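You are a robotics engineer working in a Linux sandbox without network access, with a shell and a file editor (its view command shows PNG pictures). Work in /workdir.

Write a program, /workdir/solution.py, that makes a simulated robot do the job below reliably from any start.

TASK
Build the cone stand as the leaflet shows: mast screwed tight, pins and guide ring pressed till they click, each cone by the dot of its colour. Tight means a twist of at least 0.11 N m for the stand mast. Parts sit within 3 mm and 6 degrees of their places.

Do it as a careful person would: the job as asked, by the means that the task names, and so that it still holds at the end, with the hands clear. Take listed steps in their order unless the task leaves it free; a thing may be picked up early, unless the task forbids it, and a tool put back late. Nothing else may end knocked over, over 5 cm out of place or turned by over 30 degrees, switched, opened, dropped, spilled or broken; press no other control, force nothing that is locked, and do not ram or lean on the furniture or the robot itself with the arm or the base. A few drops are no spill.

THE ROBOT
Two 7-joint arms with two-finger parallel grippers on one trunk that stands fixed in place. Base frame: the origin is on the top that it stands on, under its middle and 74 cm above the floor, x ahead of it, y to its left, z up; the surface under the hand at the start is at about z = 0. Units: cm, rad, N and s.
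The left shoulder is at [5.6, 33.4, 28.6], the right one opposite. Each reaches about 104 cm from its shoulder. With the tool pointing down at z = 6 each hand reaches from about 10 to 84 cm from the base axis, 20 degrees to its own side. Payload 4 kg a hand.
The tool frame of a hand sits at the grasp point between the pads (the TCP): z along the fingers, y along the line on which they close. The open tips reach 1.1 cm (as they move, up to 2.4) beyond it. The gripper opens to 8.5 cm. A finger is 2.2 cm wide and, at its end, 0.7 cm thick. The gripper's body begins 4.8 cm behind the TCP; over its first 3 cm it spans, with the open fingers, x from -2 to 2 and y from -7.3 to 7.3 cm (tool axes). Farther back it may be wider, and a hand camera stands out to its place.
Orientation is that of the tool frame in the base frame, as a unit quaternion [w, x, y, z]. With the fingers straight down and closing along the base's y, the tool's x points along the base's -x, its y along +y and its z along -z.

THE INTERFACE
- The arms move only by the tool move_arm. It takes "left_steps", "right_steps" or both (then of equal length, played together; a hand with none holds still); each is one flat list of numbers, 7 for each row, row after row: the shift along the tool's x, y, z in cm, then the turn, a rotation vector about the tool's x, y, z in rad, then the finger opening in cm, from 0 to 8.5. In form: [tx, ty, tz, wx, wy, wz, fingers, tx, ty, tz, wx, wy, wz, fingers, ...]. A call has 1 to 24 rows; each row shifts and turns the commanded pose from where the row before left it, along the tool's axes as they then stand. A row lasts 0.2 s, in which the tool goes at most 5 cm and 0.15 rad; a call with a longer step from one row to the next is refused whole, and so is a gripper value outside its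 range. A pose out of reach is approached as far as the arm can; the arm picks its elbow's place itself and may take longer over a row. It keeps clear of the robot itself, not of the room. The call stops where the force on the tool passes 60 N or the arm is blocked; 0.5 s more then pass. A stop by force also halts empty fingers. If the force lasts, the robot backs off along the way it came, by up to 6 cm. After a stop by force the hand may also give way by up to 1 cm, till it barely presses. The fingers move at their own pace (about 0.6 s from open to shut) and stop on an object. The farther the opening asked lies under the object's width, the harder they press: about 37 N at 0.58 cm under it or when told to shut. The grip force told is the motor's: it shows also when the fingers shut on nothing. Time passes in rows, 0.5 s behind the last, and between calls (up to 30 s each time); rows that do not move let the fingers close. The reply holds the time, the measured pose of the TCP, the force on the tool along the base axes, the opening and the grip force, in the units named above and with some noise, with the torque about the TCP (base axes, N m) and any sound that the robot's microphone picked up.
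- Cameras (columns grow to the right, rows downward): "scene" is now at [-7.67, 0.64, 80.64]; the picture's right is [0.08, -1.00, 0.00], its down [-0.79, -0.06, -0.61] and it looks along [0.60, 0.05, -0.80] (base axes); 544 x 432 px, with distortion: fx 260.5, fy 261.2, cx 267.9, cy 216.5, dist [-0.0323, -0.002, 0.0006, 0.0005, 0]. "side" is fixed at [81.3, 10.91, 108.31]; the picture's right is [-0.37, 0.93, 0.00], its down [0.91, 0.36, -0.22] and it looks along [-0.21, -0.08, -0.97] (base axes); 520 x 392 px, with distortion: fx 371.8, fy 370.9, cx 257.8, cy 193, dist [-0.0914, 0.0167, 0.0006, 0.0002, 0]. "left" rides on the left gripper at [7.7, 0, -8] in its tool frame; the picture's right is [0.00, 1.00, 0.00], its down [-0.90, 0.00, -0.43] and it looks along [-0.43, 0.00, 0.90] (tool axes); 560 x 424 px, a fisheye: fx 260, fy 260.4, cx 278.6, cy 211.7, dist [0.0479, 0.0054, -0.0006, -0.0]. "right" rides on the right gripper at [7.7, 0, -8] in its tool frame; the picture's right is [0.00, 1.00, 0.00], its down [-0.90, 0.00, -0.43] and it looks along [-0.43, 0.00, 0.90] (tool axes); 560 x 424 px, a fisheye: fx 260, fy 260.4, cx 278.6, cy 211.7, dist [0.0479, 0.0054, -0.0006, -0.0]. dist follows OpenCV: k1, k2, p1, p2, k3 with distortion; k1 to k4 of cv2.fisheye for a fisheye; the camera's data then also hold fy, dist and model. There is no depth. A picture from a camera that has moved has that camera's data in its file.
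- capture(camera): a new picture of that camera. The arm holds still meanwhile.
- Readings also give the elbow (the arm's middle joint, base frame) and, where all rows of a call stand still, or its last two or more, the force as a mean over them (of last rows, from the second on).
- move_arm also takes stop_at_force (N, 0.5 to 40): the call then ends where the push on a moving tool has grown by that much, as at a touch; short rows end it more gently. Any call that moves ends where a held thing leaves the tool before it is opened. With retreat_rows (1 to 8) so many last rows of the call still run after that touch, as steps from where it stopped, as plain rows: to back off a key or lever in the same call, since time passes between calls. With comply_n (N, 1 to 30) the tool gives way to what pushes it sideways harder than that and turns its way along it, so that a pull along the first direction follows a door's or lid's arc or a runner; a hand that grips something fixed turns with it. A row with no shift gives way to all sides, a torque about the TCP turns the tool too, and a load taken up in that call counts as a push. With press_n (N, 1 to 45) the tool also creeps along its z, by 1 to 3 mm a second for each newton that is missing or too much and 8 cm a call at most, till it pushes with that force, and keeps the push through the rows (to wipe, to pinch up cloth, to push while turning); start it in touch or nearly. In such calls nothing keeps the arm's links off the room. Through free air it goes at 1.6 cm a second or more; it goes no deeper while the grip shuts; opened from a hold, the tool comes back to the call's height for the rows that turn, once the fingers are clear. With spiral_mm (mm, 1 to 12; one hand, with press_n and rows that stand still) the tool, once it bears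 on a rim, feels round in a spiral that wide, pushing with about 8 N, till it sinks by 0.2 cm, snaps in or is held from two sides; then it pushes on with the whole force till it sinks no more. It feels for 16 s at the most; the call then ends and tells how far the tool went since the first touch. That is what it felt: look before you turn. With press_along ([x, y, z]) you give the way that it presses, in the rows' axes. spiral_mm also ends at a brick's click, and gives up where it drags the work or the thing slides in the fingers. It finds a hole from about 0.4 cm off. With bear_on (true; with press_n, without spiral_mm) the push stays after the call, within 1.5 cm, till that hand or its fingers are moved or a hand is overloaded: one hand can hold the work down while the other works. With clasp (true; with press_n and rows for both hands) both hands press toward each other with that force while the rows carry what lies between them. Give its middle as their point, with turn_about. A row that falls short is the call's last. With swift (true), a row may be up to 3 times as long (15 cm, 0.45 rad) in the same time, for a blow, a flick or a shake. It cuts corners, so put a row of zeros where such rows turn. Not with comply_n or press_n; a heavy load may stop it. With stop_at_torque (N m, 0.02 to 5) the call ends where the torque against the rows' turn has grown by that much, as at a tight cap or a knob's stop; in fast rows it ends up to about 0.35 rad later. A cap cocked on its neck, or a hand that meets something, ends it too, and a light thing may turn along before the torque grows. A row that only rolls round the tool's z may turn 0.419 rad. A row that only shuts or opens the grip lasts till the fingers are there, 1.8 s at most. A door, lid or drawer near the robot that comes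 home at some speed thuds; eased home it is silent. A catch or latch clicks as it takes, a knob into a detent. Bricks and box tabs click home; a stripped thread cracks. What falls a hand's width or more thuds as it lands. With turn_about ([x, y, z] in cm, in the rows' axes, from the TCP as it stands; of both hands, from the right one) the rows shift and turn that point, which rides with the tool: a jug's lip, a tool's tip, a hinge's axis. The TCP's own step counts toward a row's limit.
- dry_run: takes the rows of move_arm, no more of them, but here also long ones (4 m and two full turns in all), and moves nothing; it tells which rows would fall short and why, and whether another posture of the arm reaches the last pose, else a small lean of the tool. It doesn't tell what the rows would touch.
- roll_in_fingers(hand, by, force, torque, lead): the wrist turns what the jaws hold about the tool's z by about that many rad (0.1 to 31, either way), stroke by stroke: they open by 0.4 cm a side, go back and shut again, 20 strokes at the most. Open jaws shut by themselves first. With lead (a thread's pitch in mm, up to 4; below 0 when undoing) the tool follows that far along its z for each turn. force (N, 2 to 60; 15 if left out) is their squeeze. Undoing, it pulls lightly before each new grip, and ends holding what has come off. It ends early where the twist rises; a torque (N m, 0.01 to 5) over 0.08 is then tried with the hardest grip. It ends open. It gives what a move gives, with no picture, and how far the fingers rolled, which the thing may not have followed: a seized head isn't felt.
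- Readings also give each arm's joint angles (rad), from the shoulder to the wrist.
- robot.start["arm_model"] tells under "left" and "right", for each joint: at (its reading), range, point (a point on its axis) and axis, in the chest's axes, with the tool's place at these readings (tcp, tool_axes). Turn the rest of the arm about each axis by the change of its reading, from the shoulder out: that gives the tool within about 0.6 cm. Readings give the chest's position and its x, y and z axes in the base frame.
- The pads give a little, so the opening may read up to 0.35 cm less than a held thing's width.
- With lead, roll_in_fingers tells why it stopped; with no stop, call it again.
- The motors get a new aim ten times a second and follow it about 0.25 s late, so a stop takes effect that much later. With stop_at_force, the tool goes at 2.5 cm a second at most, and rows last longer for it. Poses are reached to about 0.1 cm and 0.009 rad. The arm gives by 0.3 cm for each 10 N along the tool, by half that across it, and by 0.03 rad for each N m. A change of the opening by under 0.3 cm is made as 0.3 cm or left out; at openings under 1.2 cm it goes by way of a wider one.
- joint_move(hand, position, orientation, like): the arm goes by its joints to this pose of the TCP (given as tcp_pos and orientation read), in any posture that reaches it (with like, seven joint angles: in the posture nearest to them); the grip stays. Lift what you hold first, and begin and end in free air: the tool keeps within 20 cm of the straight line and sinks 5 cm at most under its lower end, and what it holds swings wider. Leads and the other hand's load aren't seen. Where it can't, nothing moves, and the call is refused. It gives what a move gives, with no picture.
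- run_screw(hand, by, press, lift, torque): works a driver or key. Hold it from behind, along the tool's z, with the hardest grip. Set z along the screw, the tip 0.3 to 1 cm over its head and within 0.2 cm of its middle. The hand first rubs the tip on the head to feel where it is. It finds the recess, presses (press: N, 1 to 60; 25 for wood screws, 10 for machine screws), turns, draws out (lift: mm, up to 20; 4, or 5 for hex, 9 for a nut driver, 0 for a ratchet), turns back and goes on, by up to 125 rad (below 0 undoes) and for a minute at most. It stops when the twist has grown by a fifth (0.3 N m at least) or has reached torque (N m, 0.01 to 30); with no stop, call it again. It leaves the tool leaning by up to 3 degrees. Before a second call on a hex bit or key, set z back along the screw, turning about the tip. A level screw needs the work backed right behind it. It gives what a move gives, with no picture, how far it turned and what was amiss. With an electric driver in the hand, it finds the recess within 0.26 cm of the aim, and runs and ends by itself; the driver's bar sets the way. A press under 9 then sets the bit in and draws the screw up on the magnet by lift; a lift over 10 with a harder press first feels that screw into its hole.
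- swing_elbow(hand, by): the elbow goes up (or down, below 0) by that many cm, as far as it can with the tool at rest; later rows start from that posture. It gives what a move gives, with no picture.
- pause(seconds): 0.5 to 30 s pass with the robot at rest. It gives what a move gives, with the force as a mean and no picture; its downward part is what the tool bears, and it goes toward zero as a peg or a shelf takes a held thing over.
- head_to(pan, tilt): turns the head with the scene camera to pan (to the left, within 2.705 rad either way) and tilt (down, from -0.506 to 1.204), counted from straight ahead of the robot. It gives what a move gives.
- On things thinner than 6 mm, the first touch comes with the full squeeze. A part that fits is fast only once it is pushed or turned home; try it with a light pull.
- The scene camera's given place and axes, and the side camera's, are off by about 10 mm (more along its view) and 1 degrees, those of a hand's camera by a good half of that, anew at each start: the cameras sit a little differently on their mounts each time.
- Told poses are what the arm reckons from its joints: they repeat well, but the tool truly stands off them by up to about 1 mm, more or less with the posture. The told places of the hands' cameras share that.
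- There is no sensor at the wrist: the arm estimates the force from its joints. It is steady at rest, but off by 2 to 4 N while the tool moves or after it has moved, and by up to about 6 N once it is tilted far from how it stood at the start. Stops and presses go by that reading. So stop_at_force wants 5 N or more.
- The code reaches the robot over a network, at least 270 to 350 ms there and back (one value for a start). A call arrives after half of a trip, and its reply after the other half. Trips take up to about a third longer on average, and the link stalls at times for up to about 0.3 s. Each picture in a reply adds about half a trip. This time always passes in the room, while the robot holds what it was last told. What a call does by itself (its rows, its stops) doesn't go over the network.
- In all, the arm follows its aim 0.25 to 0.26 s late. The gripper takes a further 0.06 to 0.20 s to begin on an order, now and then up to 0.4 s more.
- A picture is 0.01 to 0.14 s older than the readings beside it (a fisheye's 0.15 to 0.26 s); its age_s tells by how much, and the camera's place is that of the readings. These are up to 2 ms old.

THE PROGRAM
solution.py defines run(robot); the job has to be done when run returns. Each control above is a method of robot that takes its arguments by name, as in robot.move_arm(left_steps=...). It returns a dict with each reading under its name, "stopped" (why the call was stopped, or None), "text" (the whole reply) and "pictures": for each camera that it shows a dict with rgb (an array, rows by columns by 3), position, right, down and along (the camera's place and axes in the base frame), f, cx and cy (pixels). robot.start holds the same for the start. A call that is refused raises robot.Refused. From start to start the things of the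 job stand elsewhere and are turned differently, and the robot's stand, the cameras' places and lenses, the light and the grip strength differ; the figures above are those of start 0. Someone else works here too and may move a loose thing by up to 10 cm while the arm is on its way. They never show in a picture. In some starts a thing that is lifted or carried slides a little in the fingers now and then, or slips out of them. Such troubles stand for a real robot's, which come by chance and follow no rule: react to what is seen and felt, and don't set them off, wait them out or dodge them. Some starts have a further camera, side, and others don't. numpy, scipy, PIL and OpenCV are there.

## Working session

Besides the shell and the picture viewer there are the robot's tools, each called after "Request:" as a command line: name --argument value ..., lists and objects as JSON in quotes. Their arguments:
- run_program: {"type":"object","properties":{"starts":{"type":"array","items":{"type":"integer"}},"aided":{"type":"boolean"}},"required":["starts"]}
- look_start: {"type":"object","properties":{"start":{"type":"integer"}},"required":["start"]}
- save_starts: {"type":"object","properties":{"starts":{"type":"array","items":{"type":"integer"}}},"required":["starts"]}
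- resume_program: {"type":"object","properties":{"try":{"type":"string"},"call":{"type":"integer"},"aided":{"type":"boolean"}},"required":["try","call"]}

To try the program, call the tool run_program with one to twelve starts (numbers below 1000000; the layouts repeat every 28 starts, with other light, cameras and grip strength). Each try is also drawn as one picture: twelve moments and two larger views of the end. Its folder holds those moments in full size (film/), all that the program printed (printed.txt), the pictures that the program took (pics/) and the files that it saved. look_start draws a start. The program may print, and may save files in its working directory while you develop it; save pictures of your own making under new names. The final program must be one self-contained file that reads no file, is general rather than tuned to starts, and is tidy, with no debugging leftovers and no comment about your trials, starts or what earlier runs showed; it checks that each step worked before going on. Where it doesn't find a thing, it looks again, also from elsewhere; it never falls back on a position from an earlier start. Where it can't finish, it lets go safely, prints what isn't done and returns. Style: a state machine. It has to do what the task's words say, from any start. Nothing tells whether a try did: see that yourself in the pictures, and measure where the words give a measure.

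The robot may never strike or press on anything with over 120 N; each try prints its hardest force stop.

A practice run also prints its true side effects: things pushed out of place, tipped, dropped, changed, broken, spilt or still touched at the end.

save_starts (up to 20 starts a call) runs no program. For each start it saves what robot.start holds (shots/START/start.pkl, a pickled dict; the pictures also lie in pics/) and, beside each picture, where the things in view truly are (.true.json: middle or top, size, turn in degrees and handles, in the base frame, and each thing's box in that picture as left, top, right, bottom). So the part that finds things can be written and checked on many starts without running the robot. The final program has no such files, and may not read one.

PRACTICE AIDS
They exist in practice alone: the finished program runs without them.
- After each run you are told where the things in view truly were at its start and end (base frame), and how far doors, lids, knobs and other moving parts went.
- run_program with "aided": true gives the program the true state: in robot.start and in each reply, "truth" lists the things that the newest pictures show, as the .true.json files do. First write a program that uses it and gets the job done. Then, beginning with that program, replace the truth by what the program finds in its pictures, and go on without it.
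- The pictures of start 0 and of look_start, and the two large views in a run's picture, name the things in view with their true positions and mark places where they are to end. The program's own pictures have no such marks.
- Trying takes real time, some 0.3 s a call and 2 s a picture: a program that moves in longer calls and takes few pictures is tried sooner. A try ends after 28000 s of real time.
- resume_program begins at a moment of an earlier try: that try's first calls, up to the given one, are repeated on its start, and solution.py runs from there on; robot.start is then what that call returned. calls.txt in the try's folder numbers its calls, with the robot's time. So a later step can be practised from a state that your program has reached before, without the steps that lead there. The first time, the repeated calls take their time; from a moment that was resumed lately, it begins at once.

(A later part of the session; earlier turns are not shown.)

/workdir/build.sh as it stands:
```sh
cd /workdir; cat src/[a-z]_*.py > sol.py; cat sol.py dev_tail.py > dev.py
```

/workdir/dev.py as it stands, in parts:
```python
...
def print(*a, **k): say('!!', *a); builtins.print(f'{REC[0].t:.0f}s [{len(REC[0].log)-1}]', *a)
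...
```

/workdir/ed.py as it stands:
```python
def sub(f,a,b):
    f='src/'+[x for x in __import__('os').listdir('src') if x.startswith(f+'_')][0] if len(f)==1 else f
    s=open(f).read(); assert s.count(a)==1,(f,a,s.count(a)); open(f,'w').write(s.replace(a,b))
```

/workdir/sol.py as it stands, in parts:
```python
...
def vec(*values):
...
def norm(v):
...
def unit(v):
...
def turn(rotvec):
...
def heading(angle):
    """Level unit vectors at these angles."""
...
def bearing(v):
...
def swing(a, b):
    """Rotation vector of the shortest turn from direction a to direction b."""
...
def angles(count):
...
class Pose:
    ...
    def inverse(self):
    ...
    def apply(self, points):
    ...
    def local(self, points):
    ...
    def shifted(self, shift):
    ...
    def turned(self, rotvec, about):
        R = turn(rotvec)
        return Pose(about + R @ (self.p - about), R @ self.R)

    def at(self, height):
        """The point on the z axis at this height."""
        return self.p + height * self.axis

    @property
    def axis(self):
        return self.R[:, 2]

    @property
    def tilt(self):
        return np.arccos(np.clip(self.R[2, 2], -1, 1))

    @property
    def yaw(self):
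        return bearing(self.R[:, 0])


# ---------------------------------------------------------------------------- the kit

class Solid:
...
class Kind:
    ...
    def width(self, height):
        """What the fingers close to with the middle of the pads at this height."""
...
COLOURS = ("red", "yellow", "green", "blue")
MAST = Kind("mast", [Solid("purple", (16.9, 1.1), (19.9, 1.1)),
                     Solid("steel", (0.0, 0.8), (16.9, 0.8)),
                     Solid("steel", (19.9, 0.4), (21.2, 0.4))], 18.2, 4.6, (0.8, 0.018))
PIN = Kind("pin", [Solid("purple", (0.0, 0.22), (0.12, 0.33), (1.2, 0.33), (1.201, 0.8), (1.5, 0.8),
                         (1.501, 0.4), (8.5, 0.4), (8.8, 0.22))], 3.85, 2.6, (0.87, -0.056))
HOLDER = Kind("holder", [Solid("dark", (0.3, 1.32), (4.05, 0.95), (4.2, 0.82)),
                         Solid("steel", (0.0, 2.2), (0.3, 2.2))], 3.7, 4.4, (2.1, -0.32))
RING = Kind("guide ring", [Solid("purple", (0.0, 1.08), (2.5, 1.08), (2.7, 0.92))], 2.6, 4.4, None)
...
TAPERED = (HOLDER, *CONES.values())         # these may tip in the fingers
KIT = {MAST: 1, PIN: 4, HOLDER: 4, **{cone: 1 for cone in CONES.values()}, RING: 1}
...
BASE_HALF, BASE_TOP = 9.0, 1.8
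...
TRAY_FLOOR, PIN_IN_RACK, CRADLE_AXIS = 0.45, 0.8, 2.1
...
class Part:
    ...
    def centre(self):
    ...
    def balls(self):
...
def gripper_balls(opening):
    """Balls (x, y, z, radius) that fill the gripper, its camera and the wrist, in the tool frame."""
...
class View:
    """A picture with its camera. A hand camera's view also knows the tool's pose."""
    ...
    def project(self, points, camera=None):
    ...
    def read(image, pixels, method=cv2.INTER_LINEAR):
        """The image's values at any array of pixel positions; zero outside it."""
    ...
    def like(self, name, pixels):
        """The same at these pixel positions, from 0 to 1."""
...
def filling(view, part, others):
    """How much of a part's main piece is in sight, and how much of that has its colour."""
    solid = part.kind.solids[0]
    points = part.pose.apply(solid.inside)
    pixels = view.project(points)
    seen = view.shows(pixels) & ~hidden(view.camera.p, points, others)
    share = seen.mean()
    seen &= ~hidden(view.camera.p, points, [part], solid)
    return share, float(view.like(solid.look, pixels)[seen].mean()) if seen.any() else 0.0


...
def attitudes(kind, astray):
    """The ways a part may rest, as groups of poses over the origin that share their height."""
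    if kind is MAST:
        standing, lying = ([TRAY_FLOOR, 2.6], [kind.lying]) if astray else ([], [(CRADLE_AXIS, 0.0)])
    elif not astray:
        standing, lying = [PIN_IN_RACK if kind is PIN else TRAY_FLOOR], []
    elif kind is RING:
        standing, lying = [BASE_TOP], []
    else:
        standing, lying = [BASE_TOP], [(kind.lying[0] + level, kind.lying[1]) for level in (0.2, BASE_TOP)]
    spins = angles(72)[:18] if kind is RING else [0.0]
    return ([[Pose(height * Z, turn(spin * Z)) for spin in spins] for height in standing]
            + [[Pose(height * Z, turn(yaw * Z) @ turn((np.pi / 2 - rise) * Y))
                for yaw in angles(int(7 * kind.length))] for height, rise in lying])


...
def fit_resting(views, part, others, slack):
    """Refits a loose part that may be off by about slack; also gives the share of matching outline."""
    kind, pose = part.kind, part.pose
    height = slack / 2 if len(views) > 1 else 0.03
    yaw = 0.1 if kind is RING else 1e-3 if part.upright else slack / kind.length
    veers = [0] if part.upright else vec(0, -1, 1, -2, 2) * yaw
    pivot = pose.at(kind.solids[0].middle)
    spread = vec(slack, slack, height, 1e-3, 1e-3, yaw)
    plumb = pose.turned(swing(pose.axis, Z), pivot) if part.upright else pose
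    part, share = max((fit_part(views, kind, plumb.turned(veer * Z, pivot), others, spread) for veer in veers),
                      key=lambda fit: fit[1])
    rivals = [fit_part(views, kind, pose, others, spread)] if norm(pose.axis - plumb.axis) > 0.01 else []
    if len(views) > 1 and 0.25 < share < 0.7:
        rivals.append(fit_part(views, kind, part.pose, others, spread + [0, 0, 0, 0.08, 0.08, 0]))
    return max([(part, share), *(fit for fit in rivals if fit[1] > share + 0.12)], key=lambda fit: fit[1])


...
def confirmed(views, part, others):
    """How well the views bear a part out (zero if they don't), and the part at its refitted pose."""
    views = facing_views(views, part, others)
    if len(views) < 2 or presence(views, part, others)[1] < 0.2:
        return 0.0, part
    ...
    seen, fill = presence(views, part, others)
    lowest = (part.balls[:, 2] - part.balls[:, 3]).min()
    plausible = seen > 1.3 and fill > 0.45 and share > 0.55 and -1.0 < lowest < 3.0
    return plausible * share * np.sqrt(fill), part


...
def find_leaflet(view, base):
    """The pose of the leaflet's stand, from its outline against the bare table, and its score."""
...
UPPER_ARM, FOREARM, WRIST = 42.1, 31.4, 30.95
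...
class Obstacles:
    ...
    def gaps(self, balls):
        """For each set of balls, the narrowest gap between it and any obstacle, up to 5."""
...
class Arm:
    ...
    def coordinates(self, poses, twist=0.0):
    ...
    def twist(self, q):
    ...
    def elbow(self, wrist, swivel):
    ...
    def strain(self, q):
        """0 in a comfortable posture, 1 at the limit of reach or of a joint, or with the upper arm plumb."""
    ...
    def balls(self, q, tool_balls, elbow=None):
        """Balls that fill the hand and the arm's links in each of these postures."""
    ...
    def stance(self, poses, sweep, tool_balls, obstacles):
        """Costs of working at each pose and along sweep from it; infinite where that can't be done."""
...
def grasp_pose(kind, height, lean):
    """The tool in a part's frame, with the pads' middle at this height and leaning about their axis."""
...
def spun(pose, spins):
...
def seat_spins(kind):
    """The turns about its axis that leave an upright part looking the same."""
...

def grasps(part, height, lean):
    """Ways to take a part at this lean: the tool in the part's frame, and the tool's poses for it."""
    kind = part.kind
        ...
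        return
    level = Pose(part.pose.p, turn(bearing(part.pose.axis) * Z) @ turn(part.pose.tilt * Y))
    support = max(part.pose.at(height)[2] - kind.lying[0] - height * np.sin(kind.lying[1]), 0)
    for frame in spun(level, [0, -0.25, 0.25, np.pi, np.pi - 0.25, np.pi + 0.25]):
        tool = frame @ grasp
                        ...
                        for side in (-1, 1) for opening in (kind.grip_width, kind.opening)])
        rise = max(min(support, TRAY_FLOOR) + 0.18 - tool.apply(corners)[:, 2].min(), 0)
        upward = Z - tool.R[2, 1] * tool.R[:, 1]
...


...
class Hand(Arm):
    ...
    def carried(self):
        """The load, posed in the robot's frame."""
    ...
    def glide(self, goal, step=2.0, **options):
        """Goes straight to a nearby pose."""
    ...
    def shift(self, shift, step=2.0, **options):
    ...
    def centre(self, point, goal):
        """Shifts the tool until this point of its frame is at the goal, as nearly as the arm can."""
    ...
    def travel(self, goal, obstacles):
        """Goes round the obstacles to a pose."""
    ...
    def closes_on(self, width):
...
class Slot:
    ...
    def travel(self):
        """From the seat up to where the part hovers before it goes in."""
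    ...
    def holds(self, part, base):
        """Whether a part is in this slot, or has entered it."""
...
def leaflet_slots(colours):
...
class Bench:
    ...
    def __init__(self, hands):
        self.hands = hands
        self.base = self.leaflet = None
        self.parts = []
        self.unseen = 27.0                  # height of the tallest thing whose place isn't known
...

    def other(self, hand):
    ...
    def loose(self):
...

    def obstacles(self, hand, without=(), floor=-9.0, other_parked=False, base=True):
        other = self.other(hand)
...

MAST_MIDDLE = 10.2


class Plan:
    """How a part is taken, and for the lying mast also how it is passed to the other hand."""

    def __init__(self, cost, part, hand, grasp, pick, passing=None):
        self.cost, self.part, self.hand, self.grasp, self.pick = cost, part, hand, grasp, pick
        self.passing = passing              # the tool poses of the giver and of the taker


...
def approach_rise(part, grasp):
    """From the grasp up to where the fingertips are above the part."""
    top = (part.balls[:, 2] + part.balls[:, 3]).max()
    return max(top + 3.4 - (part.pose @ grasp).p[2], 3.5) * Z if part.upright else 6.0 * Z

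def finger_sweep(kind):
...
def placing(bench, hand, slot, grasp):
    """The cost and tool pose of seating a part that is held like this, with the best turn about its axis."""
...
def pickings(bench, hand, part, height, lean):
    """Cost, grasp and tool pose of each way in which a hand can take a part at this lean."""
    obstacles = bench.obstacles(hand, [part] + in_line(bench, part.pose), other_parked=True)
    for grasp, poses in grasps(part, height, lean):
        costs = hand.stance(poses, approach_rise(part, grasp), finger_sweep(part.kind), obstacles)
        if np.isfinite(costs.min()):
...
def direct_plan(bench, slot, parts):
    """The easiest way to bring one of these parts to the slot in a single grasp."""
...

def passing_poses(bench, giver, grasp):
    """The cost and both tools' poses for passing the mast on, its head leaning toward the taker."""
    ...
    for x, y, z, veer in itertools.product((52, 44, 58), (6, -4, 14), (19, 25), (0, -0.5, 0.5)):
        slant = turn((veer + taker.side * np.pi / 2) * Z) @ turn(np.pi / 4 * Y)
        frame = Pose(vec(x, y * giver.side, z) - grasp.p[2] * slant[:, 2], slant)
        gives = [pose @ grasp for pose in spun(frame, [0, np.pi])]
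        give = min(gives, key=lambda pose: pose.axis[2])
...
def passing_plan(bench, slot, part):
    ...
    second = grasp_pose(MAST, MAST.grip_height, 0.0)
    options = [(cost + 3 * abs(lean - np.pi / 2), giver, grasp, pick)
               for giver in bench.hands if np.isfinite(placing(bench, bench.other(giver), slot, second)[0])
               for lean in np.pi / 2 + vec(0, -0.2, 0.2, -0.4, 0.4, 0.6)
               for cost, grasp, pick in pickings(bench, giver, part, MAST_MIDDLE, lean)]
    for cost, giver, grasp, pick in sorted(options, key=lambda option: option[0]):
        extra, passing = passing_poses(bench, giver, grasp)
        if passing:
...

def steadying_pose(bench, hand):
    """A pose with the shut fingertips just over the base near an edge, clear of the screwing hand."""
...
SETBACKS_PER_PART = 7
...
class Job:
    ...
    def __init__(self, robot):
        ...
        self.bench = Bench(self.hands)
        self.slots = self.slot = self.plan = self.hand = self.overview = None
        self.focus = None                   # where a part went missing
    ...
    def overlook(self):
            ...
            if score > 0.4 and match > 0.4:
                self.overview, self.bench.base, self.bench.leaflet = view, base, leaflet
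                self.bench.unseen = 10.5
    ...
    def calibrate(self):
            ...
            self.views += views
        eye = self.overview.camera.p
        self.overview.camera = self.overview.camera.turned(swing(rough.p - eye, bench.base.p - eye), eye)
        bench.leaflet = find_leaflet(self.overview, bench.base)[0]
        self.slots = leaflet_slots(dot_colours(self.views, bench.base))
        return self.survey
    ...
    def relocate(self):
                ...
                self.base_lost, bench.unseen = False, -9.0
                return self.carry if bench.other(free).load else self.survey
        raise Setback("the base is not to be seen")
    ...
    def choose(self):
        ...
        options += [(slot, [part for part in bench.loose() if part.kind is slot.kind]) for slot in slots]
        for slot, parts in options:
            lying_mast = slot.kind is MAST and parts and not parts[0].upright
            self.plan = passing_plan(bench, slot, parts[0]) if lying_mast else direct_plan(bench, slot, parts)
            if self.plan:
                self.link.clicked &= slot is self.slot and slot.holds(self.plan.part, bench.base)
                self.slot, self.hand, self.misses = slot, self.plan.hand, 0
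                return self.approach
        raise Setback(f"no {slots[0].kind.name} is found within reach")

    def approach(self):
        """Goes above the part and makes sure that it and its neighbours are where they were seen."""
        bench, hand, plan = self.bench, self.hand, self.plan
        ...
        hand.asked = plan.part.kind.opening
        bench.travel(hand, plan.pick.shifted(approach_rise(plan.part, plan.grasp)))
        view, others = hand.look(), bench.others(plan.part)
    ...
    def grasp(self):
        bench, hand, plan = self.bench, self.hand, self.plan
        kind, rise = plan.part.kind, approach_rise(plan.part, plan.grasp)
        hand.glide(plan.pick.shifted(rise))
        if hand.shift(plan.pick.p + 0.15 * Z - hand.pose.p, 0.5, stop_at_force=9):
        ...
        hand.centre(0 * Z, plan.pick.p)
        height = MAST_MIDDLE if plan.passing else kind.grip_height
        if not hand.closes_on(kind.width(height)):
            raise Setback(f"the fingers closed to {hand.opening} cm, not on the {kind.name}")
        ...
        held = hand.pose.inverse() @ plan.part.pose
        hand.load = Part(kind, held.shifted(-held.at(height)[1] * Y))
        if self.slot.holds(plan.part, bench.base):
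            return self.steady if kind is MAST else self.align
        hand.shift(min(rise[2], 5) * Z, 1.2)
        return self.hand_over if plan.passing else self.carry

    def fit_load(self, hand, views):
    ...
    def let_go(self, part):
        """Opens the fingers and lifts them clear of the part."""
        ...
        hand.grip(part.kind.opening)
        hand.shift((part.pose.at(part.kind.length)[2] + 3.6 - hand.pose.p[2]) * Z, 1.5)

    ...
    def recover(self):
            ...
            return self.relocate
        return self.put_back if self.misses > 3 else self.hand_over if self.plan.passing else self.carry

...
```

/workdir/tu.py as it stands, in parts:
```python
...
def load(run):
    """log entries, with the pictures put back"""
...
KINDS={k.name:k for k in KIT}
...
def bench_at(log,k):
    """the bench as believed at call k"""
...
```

```bash
cd /workdir && export OMP_NUM_THREADS=1 OPENBLAS_NUM_THREADS=1 && python - <<'E'
from ed import sub
# geometry
sub('a','''# ---------------------------------------------------------------------------- the kit
''','''def slanting(point, direction, tilt):
    """A pose whose axis is tilted toward this compass direction, with its y axis level."""
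    return Pose(point, turn(direction * Z) @ turn(tilt * Y))


# ---------------------------------------------------------------------------- the kit
''')
sub('a','''    @property
    def upright(self):''','''    @property
    def top(self):
        return (self.balls[:, 2] + self.balls[:, 3]).max()

    @property
    def bottom(self):
        return (self.balls[:, 2] - self.balls[:, 3]).min()

    @property
    def upright(self):''')
# vision
sub('b','''    return share, float(view.like(solid.look, pixels)[seen].mean()) if seen.any() else 0.0
''','''    fill = view.like(solid.look, pixels)[seen].mean() if seen.any() else 0.0
    if solid.look in COLOURS:               # thread shines white when it is seen along the cone
        fill /= 1 - 0.4 * (unit(view.camera.p - part.centre) @ part.pose.axis) ** 6
    return share, min(fill, 1.0)
''')
# search
sub('c','''            + [[Pose(height * Z, turn(yaw * Z) @ turn((np.pi / 2 - rise) * Y))
                for yaw in angles(int(7 * kind.length))] for height, rise in lying])''','''            + [[slanting(height * Z, yaw, np.pi / 2 - rise) for yaw in angles(int(7 * kind.length))]
               for height, rise in lying])''')
sub('c','''    veers = [0] if part.upright else vec(0, -1, 1, -2, 2) * yaw
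''','''    veers = [0] if part.upright else vec(0, -1, 1, -2, 2) * yaw
    if not part.upright and len(views) > 1 and kind is not MAST:
        veers = np.r_[veers, veers[:3] + np.pi]
''')
sub('c','''    lowest = (part.balls[:, 2] - part.balls[:, 3]).min()
    plausible = seen > 1.3 and fill > 0.45 and share > 0.55 and -1.0 < lowest < 3.0
''','''    plausible = seen > 1.3 and fill > 0.45 and share > 0.55 and part.bottom > -1.0
''')
# grasps
sub('d','''def grasps(part, height, lean):
    """Ways to take a part at this lean: the tool in the part's frame, and the tool's poses for it."""''','''def grasps(part, height, lean, floor):
    """Ways to take a part at this lean: the tool in the part's frame, and the tool's poses for it.

    Beside a lying part the fingertips stay above floor.
    """''')
sub('d','''    level = Pose(part.pose.p, turn(bearing(part.pose.axis) * Z) @ turn(part.pose.tilt * Y))
    support = max(part.pose.at(height)[2] - kind.lying[0] - height * np.sin(kind.lying[1]), 0)
''','''    level = slanting(part.pose.p, bearing(part.pose.axis), part.pose.tilt)
''')
sub('d','''max(min(support, TRAY_FLOOR) + 0.18 - tool.apply(corners)[:, 2].min(), 0)''','''max(floor - tool.apply(corners)[:, 2].min(), 0)''')
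# bench
sub('f','''        self.base = self.leaflet = None
        self.parts = []''','''        self.base = self.leaflet = self.overview = None
        self.parts = []''')
sub('f','''    def obstacles(self, hand, without''','''    def bare_places(self):
        """Places on the table with nothing around them, the most central first."""
        places = vec(*itertools.product(range(28, 64, 5), range(-50, 51, 5), [0]))
        around = places[:, None] + np.vstack([radius * heading(angles(12)) for radius in (2, 4, 6)])
        bare = self.overview.like("table", self.overview.project(around)).mean(1) > 0.93
        bare &= self.obstacles(self.hands[0], other_parked=True).gaps(np.c_[places, 0 * bare + 3][:, None]) > 4
        return sorted(places[bare], key=lambda place: norm(place - 45 * X))

    def fingertip_floor(self, part, height):
        """How low the fingertips may go beside a lying part, at this height on its axis."""
        point, (level, rise) = part.pose.at(height), part.kind.lying
        if abs(self.base.local(point)[:2]).max() < BASE_HALF + 1 and point[2] > BASE_TOP + 0.3:
            return BASE_TOP + 0.28
        return np.clip(point[2] - level - height * np.sin(rise), 0, TRAY_FLOOR) + 0.18

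    def obstacles(self, hand, without''')
sub('f','''    """How a part is taken, and for the lying mast also how it is passed to the other hand."""

    def __init__(self, cost, part, hand, grasp, pick, passing=None):
        self.cost, self.part, self.hand, self.grasp, self.pick = cost, part, hand, grasp, pick
        self.passing = passing              # the tool poses of the giver and of the taker
''','''    """How a part is taken, and what is done with it if it can't go straight to its slot."""

    def __init__(self, cost, part, hand, grasp, pick, passing=None, laying=None):
        self.cost, self.part, self.hand, self.grasp, self.pick = cost, part, hand, grasp, pick
        self.passing = passing              # to pass it on: the tool poses of the giver and of the taker
        self.laying = laying                # to lay it down in a handier place: the tool's pose
''')
sub('f','''    top = (part.balls[:, 2] + part.balls[:, 3]).max()
    return max(top + 3.4''','''    return max(part.top + 3.4''')
sub('f','''    for grasp, poses in grasps(part, height, lean):
''','''    floor = 0.0 if part.upright else bench.fingertip_floor(part, height)
    for grasp, poses in grasps(part, height, lean, floor):
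''')
sub('f','''def passing_poses(''','''def pickings_from_above(bench, hands, part, height):
    """Cost, hand, grasp and tool pose of the ways to take a lying part crosswise, the easiest first."""
    options = [(cost + 3 * abs(slant), hand, grasp, pick)
               for hand, slant in itertools.product(hands, (0, -0.2, 0.2, -0.4, 0.4, 0.6))
               for cost, grasp, pick in pickings(bench, hand, part, height, np.pi / 2 + slant)]
    return sorted(options, key=lambda option: option[0])


def laying_plan(bench, slot, part):
    """Moves a part that lies awkwardly to bare table, turned so that it can be taken for its slot."""
    kind, (level, rise) = part.kind, part.kind.lying
    options = pickings_from_above(bench, bench.hands, part, kind.grip_height)[:6]
    lying = slanting(part.pose.p, bearing(part.pose.axis), part.pose.tilt)
    for place, direction in itertools.product(bench.bare_places()[:20], angles(6)):
        laid = Part(kind, slanting(place + level * Z - kind.length / 2 * heading(direction),
                                   direction, np.pi / 2 - rise))
        for cost, hand, grasp, pick in options:
            pose = laid.pose @ lying.inverse() @ pick
            pose = pose.shifted(LAYING_GAP * Z)
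            obstacles = bench.obstacles(hand, other_parked=True)
            if hand.stance([pose], 5 * Z, finger_sweep(kind), obstacles)[0] < 4:
                onward = direct_plan(bench, slot, [laid])
                if onward and onward.cost < 10:
                    return Plan(cost, part, hand, grasp, pick, laying=pose)
                break
    return None


def passing_poses(''')
sub('f','''    options = [(cost + 3 * abs(lean - np.pi / 2), giver, grasp, pick)
               for giver in bench.hands if np.isfinite(placing(bench, bench.other(giver), slot, second)[0])
               for lean in np.pi / 2 + vec(0, -0.2, 0.2, -0.4, 0.4, 0.6)
               for cost, grasp, pick in pickings(bench, giver, part, MAST_MIDDLE, lean)]
    for cost, giver, grasp, pick in sorted(options, key=lambda option: option[0]):
''','''    givers = [hand for hand in bench.hands if np.isfinite(placing(bench, bench.other(hand), slot, second)[0])]
    for cost, giver, grasp, pick in pickings_from_above(bench, givers, part, MAST_MIDDLE):
''')
sub('f','''MAST_MIDDLE = 10.2
''','''MAST_MIDDLE = 10.2
LAYING_GAP = 1.5
''')
sub('f','''        slant = turn((veer + taker.side * np.pi / 2) * Z) @ turn(np.pi / 4 * Y)
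        frame = Pose(vec(x, y * giver.side, z) - grasp.p[2] * slant[:, 2], slant)
''','''        frame = slanting(vec(x, y * giver.side, z), veer + taker.side * np.pi / 2, np.pi / 4)
        frame = frame.shifted(-grasp.p[2] * frame.axis)
''')
# job
sub('g','''self.slots = self.slot = self.plan = self.hand = self.overview = None''','''self.slots = self.slot = self.plan = self.hand = None''')
sub('g','''self.overview, self.bench.base, self.bench.leaflet = view''','''self.bench.overview, self.bench.base, self.bench.leaflet = view''')
sub('g','''        eye = self.overview.camera.p
        self.overview.camera = self.overview.camera.turned(swing(rough.p - eye, bench.base.p - eye), eye)
        bench.leaflet = find_leaflet(self.overview, bench.base)[0]
''','''        eye = bench.overview.camera.p
        bench.overview.camera = bench.overview.camera.turned(swing(rough.p - eye, bench.base.p - eye), eye)
        bench.leaflet = find_leaflet(bench.overview, bench.base)[0]
''')
E
grep -n "bottom\|lowest" src/*.py; sh build.sh; cat > t41.py <<'E'
"""planning coverage for parts that lie about"""
from tu import *
import sys
rng=np.random.default_rng(int(sys.argv[1])); stats=collections.Counter()
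for run in sys.argv[2:]:
    log=load(run); over=[View(e[2]['pictures']['scene']) for e in log[1:] if e[0]=='capture' and e[1]['camera']=='scene'][0]
    ks=[k for k in range(2,len(log)) if log[k][3]['state']=='carry' and log[k-1][3]['state']!='carry']
    for k in ks:
        b=log[k][3]; h=b['hands'][b['hand']]; kind=KINDS[h['load'][0]]
        if kind in (MAST,RING): continue
        bench=bench_at(log,k); bench.overview=over
        for hand in bench.hands:
            r=dict(hand.link.readings); r[hand.name+'_tcp_pos']=hand.parking.p; r[hand.name+'_orientation']=np.roll(Rotation.from_matrix(hand.parking.R).as_quat(),1)
            r[hand.name+'_joint angles']=[0,.5,0,0,0,0,0]; r[hand.name+'_elbow']=hand.elbow(hand.parking.at(-WRIST)[None],0.4)[0]; hand.link.readings=r
        slot=[s for s in leaflet_slots(COLOURS) if s.step=={PIN:1,HOLDER:2}.get(kind,3) and norm(s.place-b['slot'][1])<.1][0]; slot.kind=kind
        pick=h['tool'][0]*[1,1,0]; goal=slot.pose(bench.base).p*[1,1,0]
        for t in range(200):
            c=pick+(goal-pick)*rng.random()**2+rng.normal(size=3)*[4,4,0]; d=rng.uniform(0,2*np.pi)
            onb=[abs(bench.base.local(c+s*kind.length/2*heading(d))[:2]).max()<9 for s in(-1,0,1)]
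            if any(onb) and not all(onb): continue
            part=Part(kind,slanting(c+(kind.lying[0]+(1.8 if onb[0] else 0.45))*Z-kind.length/2*heading(d),d,np.pi/2-kind.lying[1]))
            if not any((cdist(part.balls[:,:3],o.balls[:,:3])<part.balls[:,3:]+o.balls[:,3]).any() for o in bench.parts) and c[0]<66: break
        bench.parts.append(part); t=time.time()
        plan=direct_plan(bench,slot,[part]); res='direct'
        if not plan: plan=laying_plan(bench,slot,part); res='laying' if plan else 'none'
        if not plan: res+='-pick' if not pickings_from_above(bench,bench.hands,part,kind.grip_height) else '-place'
        stats[kind.name.split()[-1],res]+=1
        if res!='direct': print(run,k,kind.name,c.round(),round(np.degrees(d)),'onbase' if onb[0] else '',res,f'{time.time()-t:.0f}s',plan and plan.laying.p.round(),flush=True)
print(sorted(stats.items()))
E
(python t41.py 1 020_start100 020_start92 020_start107 > o1.txt 2>&1 & python t41.py 2 020_start102 020_start103 019_start45 > o2.txt 2>&1; wait); cat o1.txt o2.txt
```

```text
src/a_geometry.py:251:    def bottom(self):
src/c_search.py:144:    plausible = seen > 1.3 and fill > 0.45 and share > 0.55 and part.bottom > -1.0
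020_start100 242 pin [44. 40.  0.] 10  laying 1s [43. -1.  4.]
020_start100 338 holder [ 60. -23.   0.] 295  none-place 11s None
020_start100 362 holder [ 55. -11.   0.] 170  none-pick 0s None
020_start100 391 holder [ 59. -34.   0.] 301  none-place 11s None
020_start100 415 holder [ 54. -19.   0.] 347  none-place 11s None
020_start92 265 pin [53. -9.  0.] 45 onbase laying 1s [37. 10.  4.]
020_start92 292 pin [55.  9.  0.] 303  none-pick 0s None
020_start92 327 holder [ 32. -14.   0.] 188  none-pick 0s None
020_start92 352 holder [ 34. -17.   0.] 356  none-place 4s None
020_start92 379 holder [ 37. -18.   0.] 137  none-place 3s None
020_start92 403 holder [ 28. -35.   0.] 103  none-place 4s None
020_start107 218 pin [50. -3.  0.] 258 onbase none-pick 0s None
020_start107 252 pin [19. 13.  0.] 69  laying 0s [58.  9.  4.]
020_start107 282 pin [23. 17.  0.] 95  laying 0s [57. 10.  4.]
020_start107 313 pin [20. 32.  0.] 218  none-pick 0s None
020_start107 342 holder [65. -9.  0.] 139  none-place 9s None
020_start107 365 holder [ 54. -15.   0.] 22  none-pick 0s None
020_start107 389 holder [61. -9.  0.] 198  none-pick 0s None
020_start107 417 holder [ 54. -15.   0.] 269  none-pick 0s None
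020_start107 465 blue cone [ 64. -26.   0.] 346  laying 0s [59. 13.  5.]
020_start107 487 yellow cone [ 65. -21.   0.] 116  none-pick 0s None
[(('cone', 'direct'), 10), (('cone', 'laying'), 1), (('cone', 'none-pick'), 1), (('holder', 'none-pick'), 5), (('holder', 'none-place'), 7), (('pin', 'direct'), 5), (('pin', 'laying'), 4), (('pin', 'none-pick'), 3)]
020_start102 258 pin [51. 38.  0.] 115  laying 0s [ 32. -30.   4.]
020_start102 351 holder [65. -5.  0.] 249  none-place 16s None
020_start102 377 holder [ 61. -22.   0.] 300  none-place 14s None
020_start102 402 holder [45. 14.  0.] 15  none-pick 0s None
020_start102 425 holder [ 49. -16.   0.] 107  none-pick 0s None
020_start103 208 pin [48. 39.  0.] 67  laying 0s [32. 30.  4.]
020_start103 329 holder [ 65. -20.   0.] 169  none-place 16s None
020_start103 354 holder [ 59. -27.   0.] 256  none-place 8s None
020_start103 377 holder [ 57. -18.   0.] 186  none-place 14s None
020_start103 398 holder [ 58. -19.   0.] 318  none-place 11s None
019_start45 278 holder [54. -6.  0.] 73 onbase none-place 3s None
019_start45 298 holder [ 38. -29.   0.] 186  none-place 16s None
019_start45 315 holder [ 33. -29.   0.] 4  none-place 16s None
019_start45 337 holder [ 23. -30.   0.] 62  none-place 17s None
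019_start45 385 red cone [21. -7.  0.] 18  laying 0s [41. 10.  5.]
[(('cone', 'direct'), 11), (('cone', 'laying'), 1), (('holder', 'none-pick'), 2), (('holder', 'none-place'), 10), (('pin', 'direct'), 10), (('pin', 'laying'), 2)]
```

```bash
cd /workdir && export OMP_NUM_THREADS=1 OPENBLAS_NUM_THREADS=1 && python - <<'E'
from ed import sub
sub('c','part.bottom > -1.0','-1.0 < part.bottom < 3.0')
E
sh build.sh; grep -h "DROP " runs/021*/dev.txt | awk '{print $3}' | sort | uniq -c; for f in runs/0[12]*/dev.txt; do grep -o "[a-z]* *\[[^]]*\]L" $f | grep -v mast | sort -u | awk -v f=$f '{print f, $0}' | head -3; done; cat > t42.py <<'E'
from tu import *
log=pickle.load(open(f'runs/020_start103/log.pkl','rb')); bench=bench_at(log,329)
slot=[s for s in leaflet_slots(COLOURS) if s.kind is HOLDER][0]
part=Part(HOLDER,slanting(vec(40,-25,2.1),np.pi/2,np.pi/2+0.32))
hand=bench.hands[1]
for lean in np.arange(0.5,2.2,0.125):
    row=[]
    ob=bench.obstacles(hand,[],other_parked=True)
    for grasp,poses in grasps(part,3.7,lean,0.18):
        q=hand.coordinates(poses); tb=finger_sweep(HOLDER); balls=hand.balls(q,tb); f=balls[0,:,3]<1; t=balls[0,:len(tb)]
        headroom = np.where(tb[:, 3] < 1, 0.0, np.clip(-0.3 * tb[:, 2], 1.2, 7))
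        row.append(f'st{hand.strain(q)[0]:.1f} g{ob.gaps(balls[:,f])[0]:.1f}/{ob.gaps(balls[:,~f])[0]:.1f} hr{(t[:,2]-t[:,3]-headroom).min():.1f} p{[round(placing(bench,h,slot,grasp)[0]) if placing(bench,h,slot,grasp)[0]<99 else None for h in bench.hands]} {grasp.p.round(1)}')
    print(f'{lean:.2f}',' | '.join(row))
E
python t42.py | cut -c1-220
```

```text
      3 cone
      4 holder
      3 mast
      6 pin
      2 ring
runs/017_start45/dev.txt pin [2.6, -21.9, 1.2]L
runs/021_start105/dev.txt pin [63.8, -13.5, 0.6]L
runs/021_start106/dev.txt pin [56.6, 18.3, 1.2]L
runs/021_start106/dev.txt pin [56.6, 18.4, 1.1]L
runs/021_start109/dev.txt pin [46.0, 7.7, 2.3]L
runs/021_start109/dev.txt pin [46.0, 7.7, 2.4]L
runs/021_start109/dev.txt pin [56.4, 39.2, 1.2]L
runs/021_start111/dev.txt pin [62.1, -5.2, 0.7]L
runs/021_start112/dev.txt pin [64.3, 14.6, 1.1]L
runs/021_start112/dev.txt pin [64.3, 14.7, 1.1]L
runs/021_start113/dev.txt pin [63.9, 10.7, 0.6]L
0.50 
0.62 
0.75 
0.88 st0.0 g3.0/0.3 hr-4.6 p[0, None] [1.5 0.  3.7] | st0.0 g3.5/1.0 hr-4.1 p[0, None] [ 2.  -0.   3.5] | st0.0 g2.6/-1.4 hr-4.1 p[0, None] [2.  0.  3.5]
1.00 st0.0 g3.0/0.5 hr-2.8 p[0, None] [1.6 0.  3.6] | st0.0 g3.6/1.3 hr-2.5 p[0, None] [2.1 0.  3.4] | st0.0 g2.6/-2.7 hr-2.5 p[0, None] [ 2.1 -0.   3.4]
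1.12 st0.0 g3.1/0.9 hr-1.1 p[0, None] [1.7 0.  3.5] | st0.0 g3.6/1.5 hr-0.8 p[0, None] [2.2 0.  3.3] | st0.0 g2.5/-1.9 hr-0.8 p[0, None] [2.2 0.  3.3]
1.25 st0.0 g3.1/1.3 hr0.3 p[None, None] [1.8 0.  3.4] | st0.0 g3.6/1.7 hr0.4 p[None, None] [ 2.3 -0.   3.2] | st0.0 g2.5/-0.4 hr0.4 p[None, None] [2.3 0.  3.2]
1.38 st0.0 g3.1/1.7 hr0.3 p[None, None] [1.8 0.  3.4] | st0.0 g3.6/2.0 hr0.4 p[None, None] [ 2.3 -0.   3.2] | st0.0 g2.4/0.2 hr0.4 p[None, None] [ 2.3 -0.   3.2]
1.50 st0.0 g3.1/1.4 hr0.3 p[None, None] [1.8 0.  3.3] | st0.1 g3.6/2.1 hr0.4 p[None, None] [2.3 0.  3.1] | st0.0 g2.4/-0.3 hr0.4 p[None, None] [ 2.3 -0.   3.1]
1.62 st0.0 g3.1/0.9 hr0.3 p[None, None] [1.8 0.  3.3] | st0.3 g3.6/2.3 hr0.3 p[None, None] [ 2.2 -0.   3.1] | st0.0 g2.4/-0.9 hr0.3 p[None, None] [ 2.2 -0.   3.1]
1.75 st0.0 g3.0/0.5 hr0.2 p[None, None] [1.7 0.  3.2] | st0.5 g3.5/2.4 hr0.3 p[None, None] [ 2.1 -0.   3.1] | st0.0 g2.5/-1.4 hr0.3 p[None, None] [2.1 0.  3.1]
1.88 st0.0 g3.0/0.3 hr0.2 p[None, None] [1.6 0.  3.2] | st0.7 g3.5/2.5 hr0.2 p[None, None] [ 2. -0.  3.] | st0.0 g2.5/-1.6 hr0.2 p[None, None] [2. 0. 3.]
2.00 st0.0 g3.0/0.2 hr0.2 p[None, None] [1.6 0.  3.1] | st0.8 g3.5/2.5 hr0.3 p[None, None] [ 2.1 -0.   2.9] | st0.0 g2.5/-1.5 hr0.3 p[None, None] [2.1 0.  2.9]
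2.12 st0.1 g3.0/0.3 hr0.3 p[None, None] [1.7 0.  3. ] | st0.9 g3.5/2.5 hr0.3 p[None, None] [2.1 0.  2.9] | st0.0 g2.4/-1.1 hr0.3 p[None, None] [2.1 0.  2.9]
```

```bash
cd /workdir && export OMP_NUM_THREADS=1 OPENBLAS_NUM_THREADS=1 && python - <<'E'
s=open('src/f_bench.py').read()
a=s.index('MAST_MIDDLE = 10.2'); b=s.index('def steadying_pose')
new='''MAST_MIDDLE = 10.2
SETTING_GAP = 1.5


class Plan:
    """How a part is taken, and what is done with it if it can't go straight to its slot."""

    def __init__(self, cost, part, hand, height, grasp, pick):
        self.cost, self.part, self.hand = cost, part, hand
        self.height, self.grasp, self.pick = height, grasp, pick
        self.passing = None                 # to pass it on: the tool poses of the giver and of the taker
        self.setting = None                 # to set it down elsewhere: the tool's pose just above there

    @property
    def rise(self):
        return approach_rise(self.part, self.grasp)


def cheapest(costs, options):
    return (costs.min(), options[costs.argmin()]) if len(options) else (np.inf, None)


def approach_rise(part, grasp):
    """From the grasp up to where the fingertips are above the part."""
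    return max(part.top + 3.4 - (part.pose @ grasp).p[2], 3.5) * Z if part.upright else 6.0 * Z


def finger_sweep(kind):
    return np.vstack([gripper_balls(kind.grip_width), gripper_balls(kind.opening)])


def in_line(bench, pose):
    """The parts that share a pose's upright axis: those that a part is set onto, or the part itself."""
    return [part for part in bench.parts if part.upright and norm((part.pose.p - pose.p)[:2]) < 0.7]


def placing(bench, hand, slot, grasp):
    """The cost and tool pose of seating a part that is held like this, with the best turn about its axis."""
    kind, seat = slot.kind, slot.pose(bench.base)
    poses = [pose @ grasp for pose in spun(seat, seat_spins(kind))]
    obstacles = bench.obstacles(hand, in_line(bench, seat), other_parked=True)
    costs = hand.stance(poses, slot.travel(), finger_sweep(kind), obstacles)
    if kind is MAST:
        costs += abs(hand.twist(hand.coordinates(poses)) - 1.8)
    return cheapest(costs, poses)


def pickings(bench, hand, part, height, lean, penalty):
    """A plan for each way in which a hand can take a part at this height and lean."""
    obstacles = bench.obstacles(hand, [part] + in_line(bench, part.pose), other_parked=True)
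    floor = 0.0 if part.upright else bench.fingertip_floor(part, height)
    for grasp, poses in grasps(part, height, lean, floor):
        costs = hand.stance(poses, approach_rise(part, grasp), finger_sweep(part.kind), obstacles)
        if np.isfinite(costs.min()):
            yield Plan(costs.min() + penalty, part, hand, height, grasp, poses[costs.argmin()])


def pickings_from_above(bench, hands, part, heights):
    """Plans for taking a part with the fingers about plumb, the easiest first."""
    plumb = 0.0 if part.upright else np.pi / 2
    plans = [plan for hand, height, slant in itertools.product(hands, heights, (0, -0.2, 0.2, -0.4, 0.4, 0.6))
             for plan in pickings(bench, hand, part, height, plumb + slant, 3 * abs(slant) + (height != heights[0]))]
    return sorted(plans, key=lambda plan: plan.cost)


def direct_plan(bench, slot, parts):
    """The easiest way to bring one of these parts to the slot in a single grasp."""
    best = None
    for lean in [0.0] if slot.kind is MAST else sorted(np.arange(-1.25, 1.3, 0.125), key=abs):
        if best and best.cost < 4 * abs(lean):
            break
        for hand, part in itertools.product(bench.hands, parts):
            for plan in pickings(bench, hand, part, part.kind.grip_height, lean, 4 * abs(lean)):
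                if not best or plan.cost < best.cost:
                    plan.cost += placing(bench, hand, slot, plan.grasp)[0]
                if plan.cost < (best.cost if best else np.inf):
                    best = plan
    return best


def setting_plan(bench, part, suits):
    """Moves a part to a place on the bare table that suits. A holder on its side is let fall upright."""
    kind = part.kind
    heights = [kind.grip_height] + [share * kind.length for share in (0.6, 0.8) if not part.upright]
    plans = pickings_from_above(bench, bench.hands, part, heights)[:12]
    tilt = 0.0 if part.upright else 0.45 if kind is HOLDER else np.pi / 2 - kind.lying[1]
    before = slanting(part.pose.p, bearing(part.pose.axis), part.pose.tilt)
    obstacles = {hand: bench.obstacles(hand, other_parked=True) for hand in bench.hands}
    for place, direction in itertools.product(bench.bare_places(), angles(6)):
        after = Part(kind, slanting(0 * Z, direction, tilt))
        after.pose.p = place - vec(*after.centre[:2], after.bottom)
        for plan in plans:
            plan.setting = (after.pose @ before.inverse() @ plan.pick).shifted(SETTING_GAP * Z)
            if plan.hand.stance([plan.setting], 5 * Z, finger_sweep(kind), obstacles[plan.hand])[0] < 4:
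                if suits(after):
                    return plan
                break
    return None


def clearing_plan(bench, slot, part):
    """For a part that can't be taken for its slot: lays it down more handily, or takes a neighbour away."""
    def handy(moved):
        onward = direct_plan(bench, slot, [moved])
        return onward and onward.cost < 10

    def distance(other):
        return norm((other.centre - part.centre)[:2])

    plan = None if part.upright or part.kind is MAST else setting_plan(bench, part, handy)
    for other in sorted(bench.loose(), key=distance):
        if not plan and other.kind in TAPERED and other.upright and 0 < distance(other) < 14:
            plan = setting_plan(bench, other, lambda moved: distance(moved) > 20)
    return plan


def passing_poses(bench, giver, grasp):
    """Both tools' poses for passing the mast on, its head leaning toward the taker, or None."""
    taker, best = bench.other(giver), (np.inf, None)
    second, fingers = grasp_pose(MAST, MAST.grip_height, 0.0), gripper_balls(MAST.opening)
    for x, y, z, veer in itertools.product((52, 44, 58), (6, -4, 14), (19, 25), (0, -0.5, 0.5)):
        frame = slanting(vec(x, y * giver.side, z), veer + taker.side * np.pi / 2, np.pi / 4)
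        frame = frame.shifted(-grasp.p[2] * frame.axis)
        gives = [pose @ grasp for pose in spun(frame, [0, np.pi])]
        give = min(gives, key=lambda pose: pose.axis[2])
        obstacles = bench.obstacles(giver, floor=6.0, other_parked=True)
        cost = giver.stance([give], -7 * give.axis, fingers, obstacles)[0]
        if cost < best[0]:
            obstacles = bench.obstacles(taker, floor=6.0, other_parked=True)
            obstacles.groups.append(giver.balls(giver.coordinates([give]), fingers)[0])
            takes = [pose @ second for pose in spun(frame, angles(12))]
            costs = taker.stance(takes, 5 * frame.axis, fingers, obstacles)
            extra, take = cheapest(costs + 0.3 * abs(taker.twist(taker.coordinates(takes)) - 1), takes)
            if cost + extra < best[0]:
                best = (cost + extra, (give, take))
        if best[0] < 1.2:
            break
    return best[1]


def passing_plan(bench, slot, part):
    """One hand takes the lying mast by its middle, the other takes it over by its head."""
    second = grasp_pose(MAST, MAST.grip_height, 0.0)
    givers = [hand for hand in bench.hands if np.isfinite(placing(bench, bench.other(hand), slot, second)[0])]
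    for plan in pickings_from_above(bench, givers, part, [MAST_MIDDLE]):
        plan.passing = passing_poses(bench, plan.hand, plan.grasp)
        if plan.passing:
            return plan
    return None


def fetching_plan(bench, slot, parts):
    if slot.kind is MAST and parts and not parts[0].upright:
        return passing_plan(bench, slot, parts[0])
    return direct_plan(bench, slot, parts)


'''
open('src/f_bench.py','w').write(s[:a]+new+s[b:])
from ed import sub
sub('f','return sorted(places[bare], key=lambda place: norm(place - 45 * X))','return sorted(places[bare], key=lambda place: norm(place - 45 * X))[:24]')
sub('g','''        for slot, parts in options:
            lying_mast = slot.kind is MAST and parts and not parts[0].upright
            self.plan = passing_plan(bench, slot, parts[0]) if lying_mast else direct_plan(bench, slot, parts)
            if self.plan:
                self.link.clicked &= slot is self.slot and slot.holds(self.plan.part, bench.base)
                self.slot, self.hand, self.misses = slot, self.plan.hand, 0
                return self.approach
        raise''','''        plans = ((slot, fetching_plan(bench, slot, parts)) for slot, parts in options)
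        detours = ((slot, clearing_plan(bench, slot, part)) for slot, parts in options[-1:] for part in parts
                   if self.setbacks[slot] < SETBACKS_PER_PART)
        for slot, plan in itertools.chain(plans, detours):
            if plan:
                self.link.clicked &= slot is self.slot and slot.holds(plan.part, bench.base)
                self.slot, self.plan, self.hand, self.misses = slot, plan, plan.hand, 0
                return self.approach
        raise''')
sub('g','''plan.pick.shifted(approach_rise(plan.part, plan.grasp)))''','''plan.pick.shifted(plan.rise))''')
sub('g','''        kind, rise = plan.part.kind, approach_rise(plan.part, plan.grasp)
        hand.glide(plan.pick.shifted(rise))''','''        kind = plan.part.kind
        hand.glide(plan.pick.shifted(plan.rise))''')
sub('g','''        height = MAST_MIDDLE if plan.passing else kind.grip_height
        if not hand.closes_on(kind.width(height)):''','''        if not hand.closes_on(kind.width(plan.height)):''')
sub('g','''held.shifted(-held.at(height)[1] * Y))''','''held.shifted(-held.at(plan.height)[1] * Y))''')
sub('g','''        hand.shift(min(rise[2], 5) * Z, 1.2)
        return self.hand_over if plan.passing else self.carry
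''','''        hand.shift(min(plan.rise[2], 5) * Z, 1.2)
        return self.onward()

    def onward(self):
        """The state that takes the part in hand further."""
        return self.hand_over if self.plan.passing else self.set_aside if self.plan.setting else self.carry

    def set_aside(self):
        """Sets a part down on the bare table, so that it or its neighbour is easier to take."""
        hand = self.hand
        self.setbacks[self.slot] += 1
        self.bench.travel(hand, self.plan.setting.shifted(5 * Z))
        hand.glide(self.plan.setting)
        hand.shift(-(SETTING_GAP + 0.5) * Z, 0.15, stop_at_force=6)
        self.focus = hand.carried.centre * [1, 1, 0]
        self.let_go(hand.carried)
        return self.survey
''')
sub('g','''(part.pose.at(part.kind.length)[2] + 3.6 - hand.pose.p[2]) * Z''','''(part.top + 3.4 - hand.pose.p[2]) * Z''')
sub('g','''        return self.put_back if self.misses > 3 else self.hand_over if self.plan.passing else self.carry''','''        return self.put_back if self.misses > 3 else self.onward()''')
sub('g','''                return self.carry if bench.other(free).load else self.survey''','''                return self.onward() if bench.other(free).load else self.survey''')
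sub('t41.py' and '/workdir/t41.py','''plan=laying_plan(bench,slot,part); res='laying' if plan else 'none\'''','''plan=clearing_plan(bench,slot,part); res=('laying' if plan.part is part else 'neighbour') if plan else 'none\'''')
sub('/workdir/t41.py','part,kind.grip_height)','part,[kind.grip_height])')
sub('/workdir/t41.py','plan.laying.p','plan.setting.p')
E
sh build.sh; python -c "
from sol import *
for k in KIT: print(k.name, Part(k,Pose()).top-k.length, Part(k,Pose()).bottom, k.lying and Part(k,slanting(k.lying[0]*Z,0,np.pi/2-k.lying[1])).bottom)
print(Part(HOLDER,slanting(2.2*np.sin(.45)*Z,0,.45)).bottom)"
(python t41.py 1 020_start100 020_start92 020_start107 > o1.txt 2>&1 & python t41.py 2 020_start102 020_start103 019_start45 > o2.txt 2>&1; wait); cat o1.txt o2.txt
```

```text
mast -0.21999999999999886 -0.52 0.005039727844408981
pin 0.17199999999999882 -0.04999999999999999 0.015148679449359492
holder 0.2999999999999998 -0.41999999999999993 -0.11193176409617456
red cone 0.2869696969696953 -0.5500981595092027 -0.015371717690150222
yellow cone 0.2869696969696953 -0.5500981595092027 -0.015371717690150222
green cone 0.2869696969696953 -0.5500981595092027 -0.015371717690150222
blue cone 0.2869696969696953 -0.5500981595092027 -0.015371717690150222
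guide ring 0.2999999999999998 -0.8 None
-0.14339893746338928
020_start100 242 pin [44. 40.  0.] 10  laying 1s [43. -1.  4.]
020_start100 338 holder [ 60. -23.   0.] 295  laying 1s [42.  1.  7.]
020_start100 362 holder [ 55. -11.   0.] 170  neighbour 1s [38.  5. 11.]
020_start100 391 holder [ 59. -34.   0.] 301  laying 1s [43. -2.  6.]
020_start100 415 holder [ 54. -19.   0.] 347  laying 1s [43. -2.  6.]
020_start92 265 pin [53. -9.  0.] 45 onbase laying 0s [37. 10.  4.]
020_start92 292 pin [55.  9.  0.] 303  none-pick 0s None
020_start92 327 holder [ 32. -14.   0.] 188  neighbour 1s [38. 10. 11.]
020_start92 352 holder [ 34. -17.   0.] 356  laying 1s [36.  9.  6.]
020_start92 379 holder [ 37. -18.   0.] 137  neighbour 1s [38. 10. 11.]
020_start92 403 holder [ 28. -35.   0.] 103  laying 1s [36.  9.  6.]
020_start107 218 pin [50. -3.  0.] 258 onbase none-pick 0s None
020_start107 252 pin [19. 13.  0.] 69  laying 0s [58.  9.  4.]
020_start107 282 pin [23. 17.  0.] 95  laying 0s [61. 10.  4.]
020_start107 313 pin [20. 32.  0.] 218  none-pick 0s None
020_start107 342 holder [65. -9.  0.] 139  laying 1s [57. 10.  6.]
020_start107 365 holder [ 54. -15.   0.] 22  neighbour 0s [58. 10. 11.]
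020_start107 389 holder [61. -9.  0.] 198  neighbour 0s [ 58. -35.  11.]
020_start107 417 holder [ 54. -15.   0.] 269  neighbour 1s [58. 10. 11.]
020_start107 465 blue cone [ 64. -26.   0.] 346  laying 0s [59. 13.  5.]
020_start107 487 yellow cone [ 65. -21.   0.] 116  laying 0s [59. 10.  4.]
[(('cone', 'direct'), 10), (('cone', 'laying'), 2), (('holder', 'laying'), 6), (('holder', 'neighbour'), 6), (('pin', 'direct'), 5), (('pin', 'laying'), 4), (('pin', 'none-pick'), 3)]
020_start102 258 pin [51. 38.  0.] 115  laying 0s [ 32. -30.   4.]
020_start102 351 holder [65. -5.  0.] 249  laying 1s [ 33. -32.   6.]
020_start102 377 holder [ 61. -22.   0.] 300  neighbour 1s [ 33. -30.  11.]
020_start102 402 holder [45. 14.  0.] 15  none-pick 0s None
020_start102 425 holder [ 49. -16.   0.] 107  neighbour 1s [ 33. -30.  11.]
020_start103 208 pin [48. 39.  0.] 67  laying 0s [32. 30.  4.]
020_start103 329 holder [ 65. -20.   0.] 169  laying 1s [34. 31.  5.]
020_start103 354 holder [ 59. -27.   0.] 256  laying 1s [33. 28.  6.]
020_start103 377 holder [ 57. -18.   0.] 186  laying 0s [34. 31.  6.]
020_start103 398 holder [ 58. -19.   0.] 318  laying 1s [34. 29.  6.]
019_start45 278 holder [54. -6.  0.] 73 onbase none-place 1s None
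019_start45 298 holder [ 38. -29.   0.] 186  laying 0s [38.  8.  6.]
019_start45 315 holder [ 33. -29.   0.] 4  laying 1s [37.  9.  6.]
019_start45 337 holder [ 23. -30.   0.] 62  laying 1s [36. 10.  5.]
019_start45 385 red cone [21. -7.  0.] 18  laying 1s [41. 10.  5.]
[(('cone', 'direct'), 11), (('cone', 'laying'), 1), (('holder', 'laying'), 8), (('holder', 'neighbour'), 2), (('holder', 'none-pick'), 1), (('holder', 'none-place'), 1), (('pin', 'direct'), 10), (('pin', 'laying'), 2)]
```

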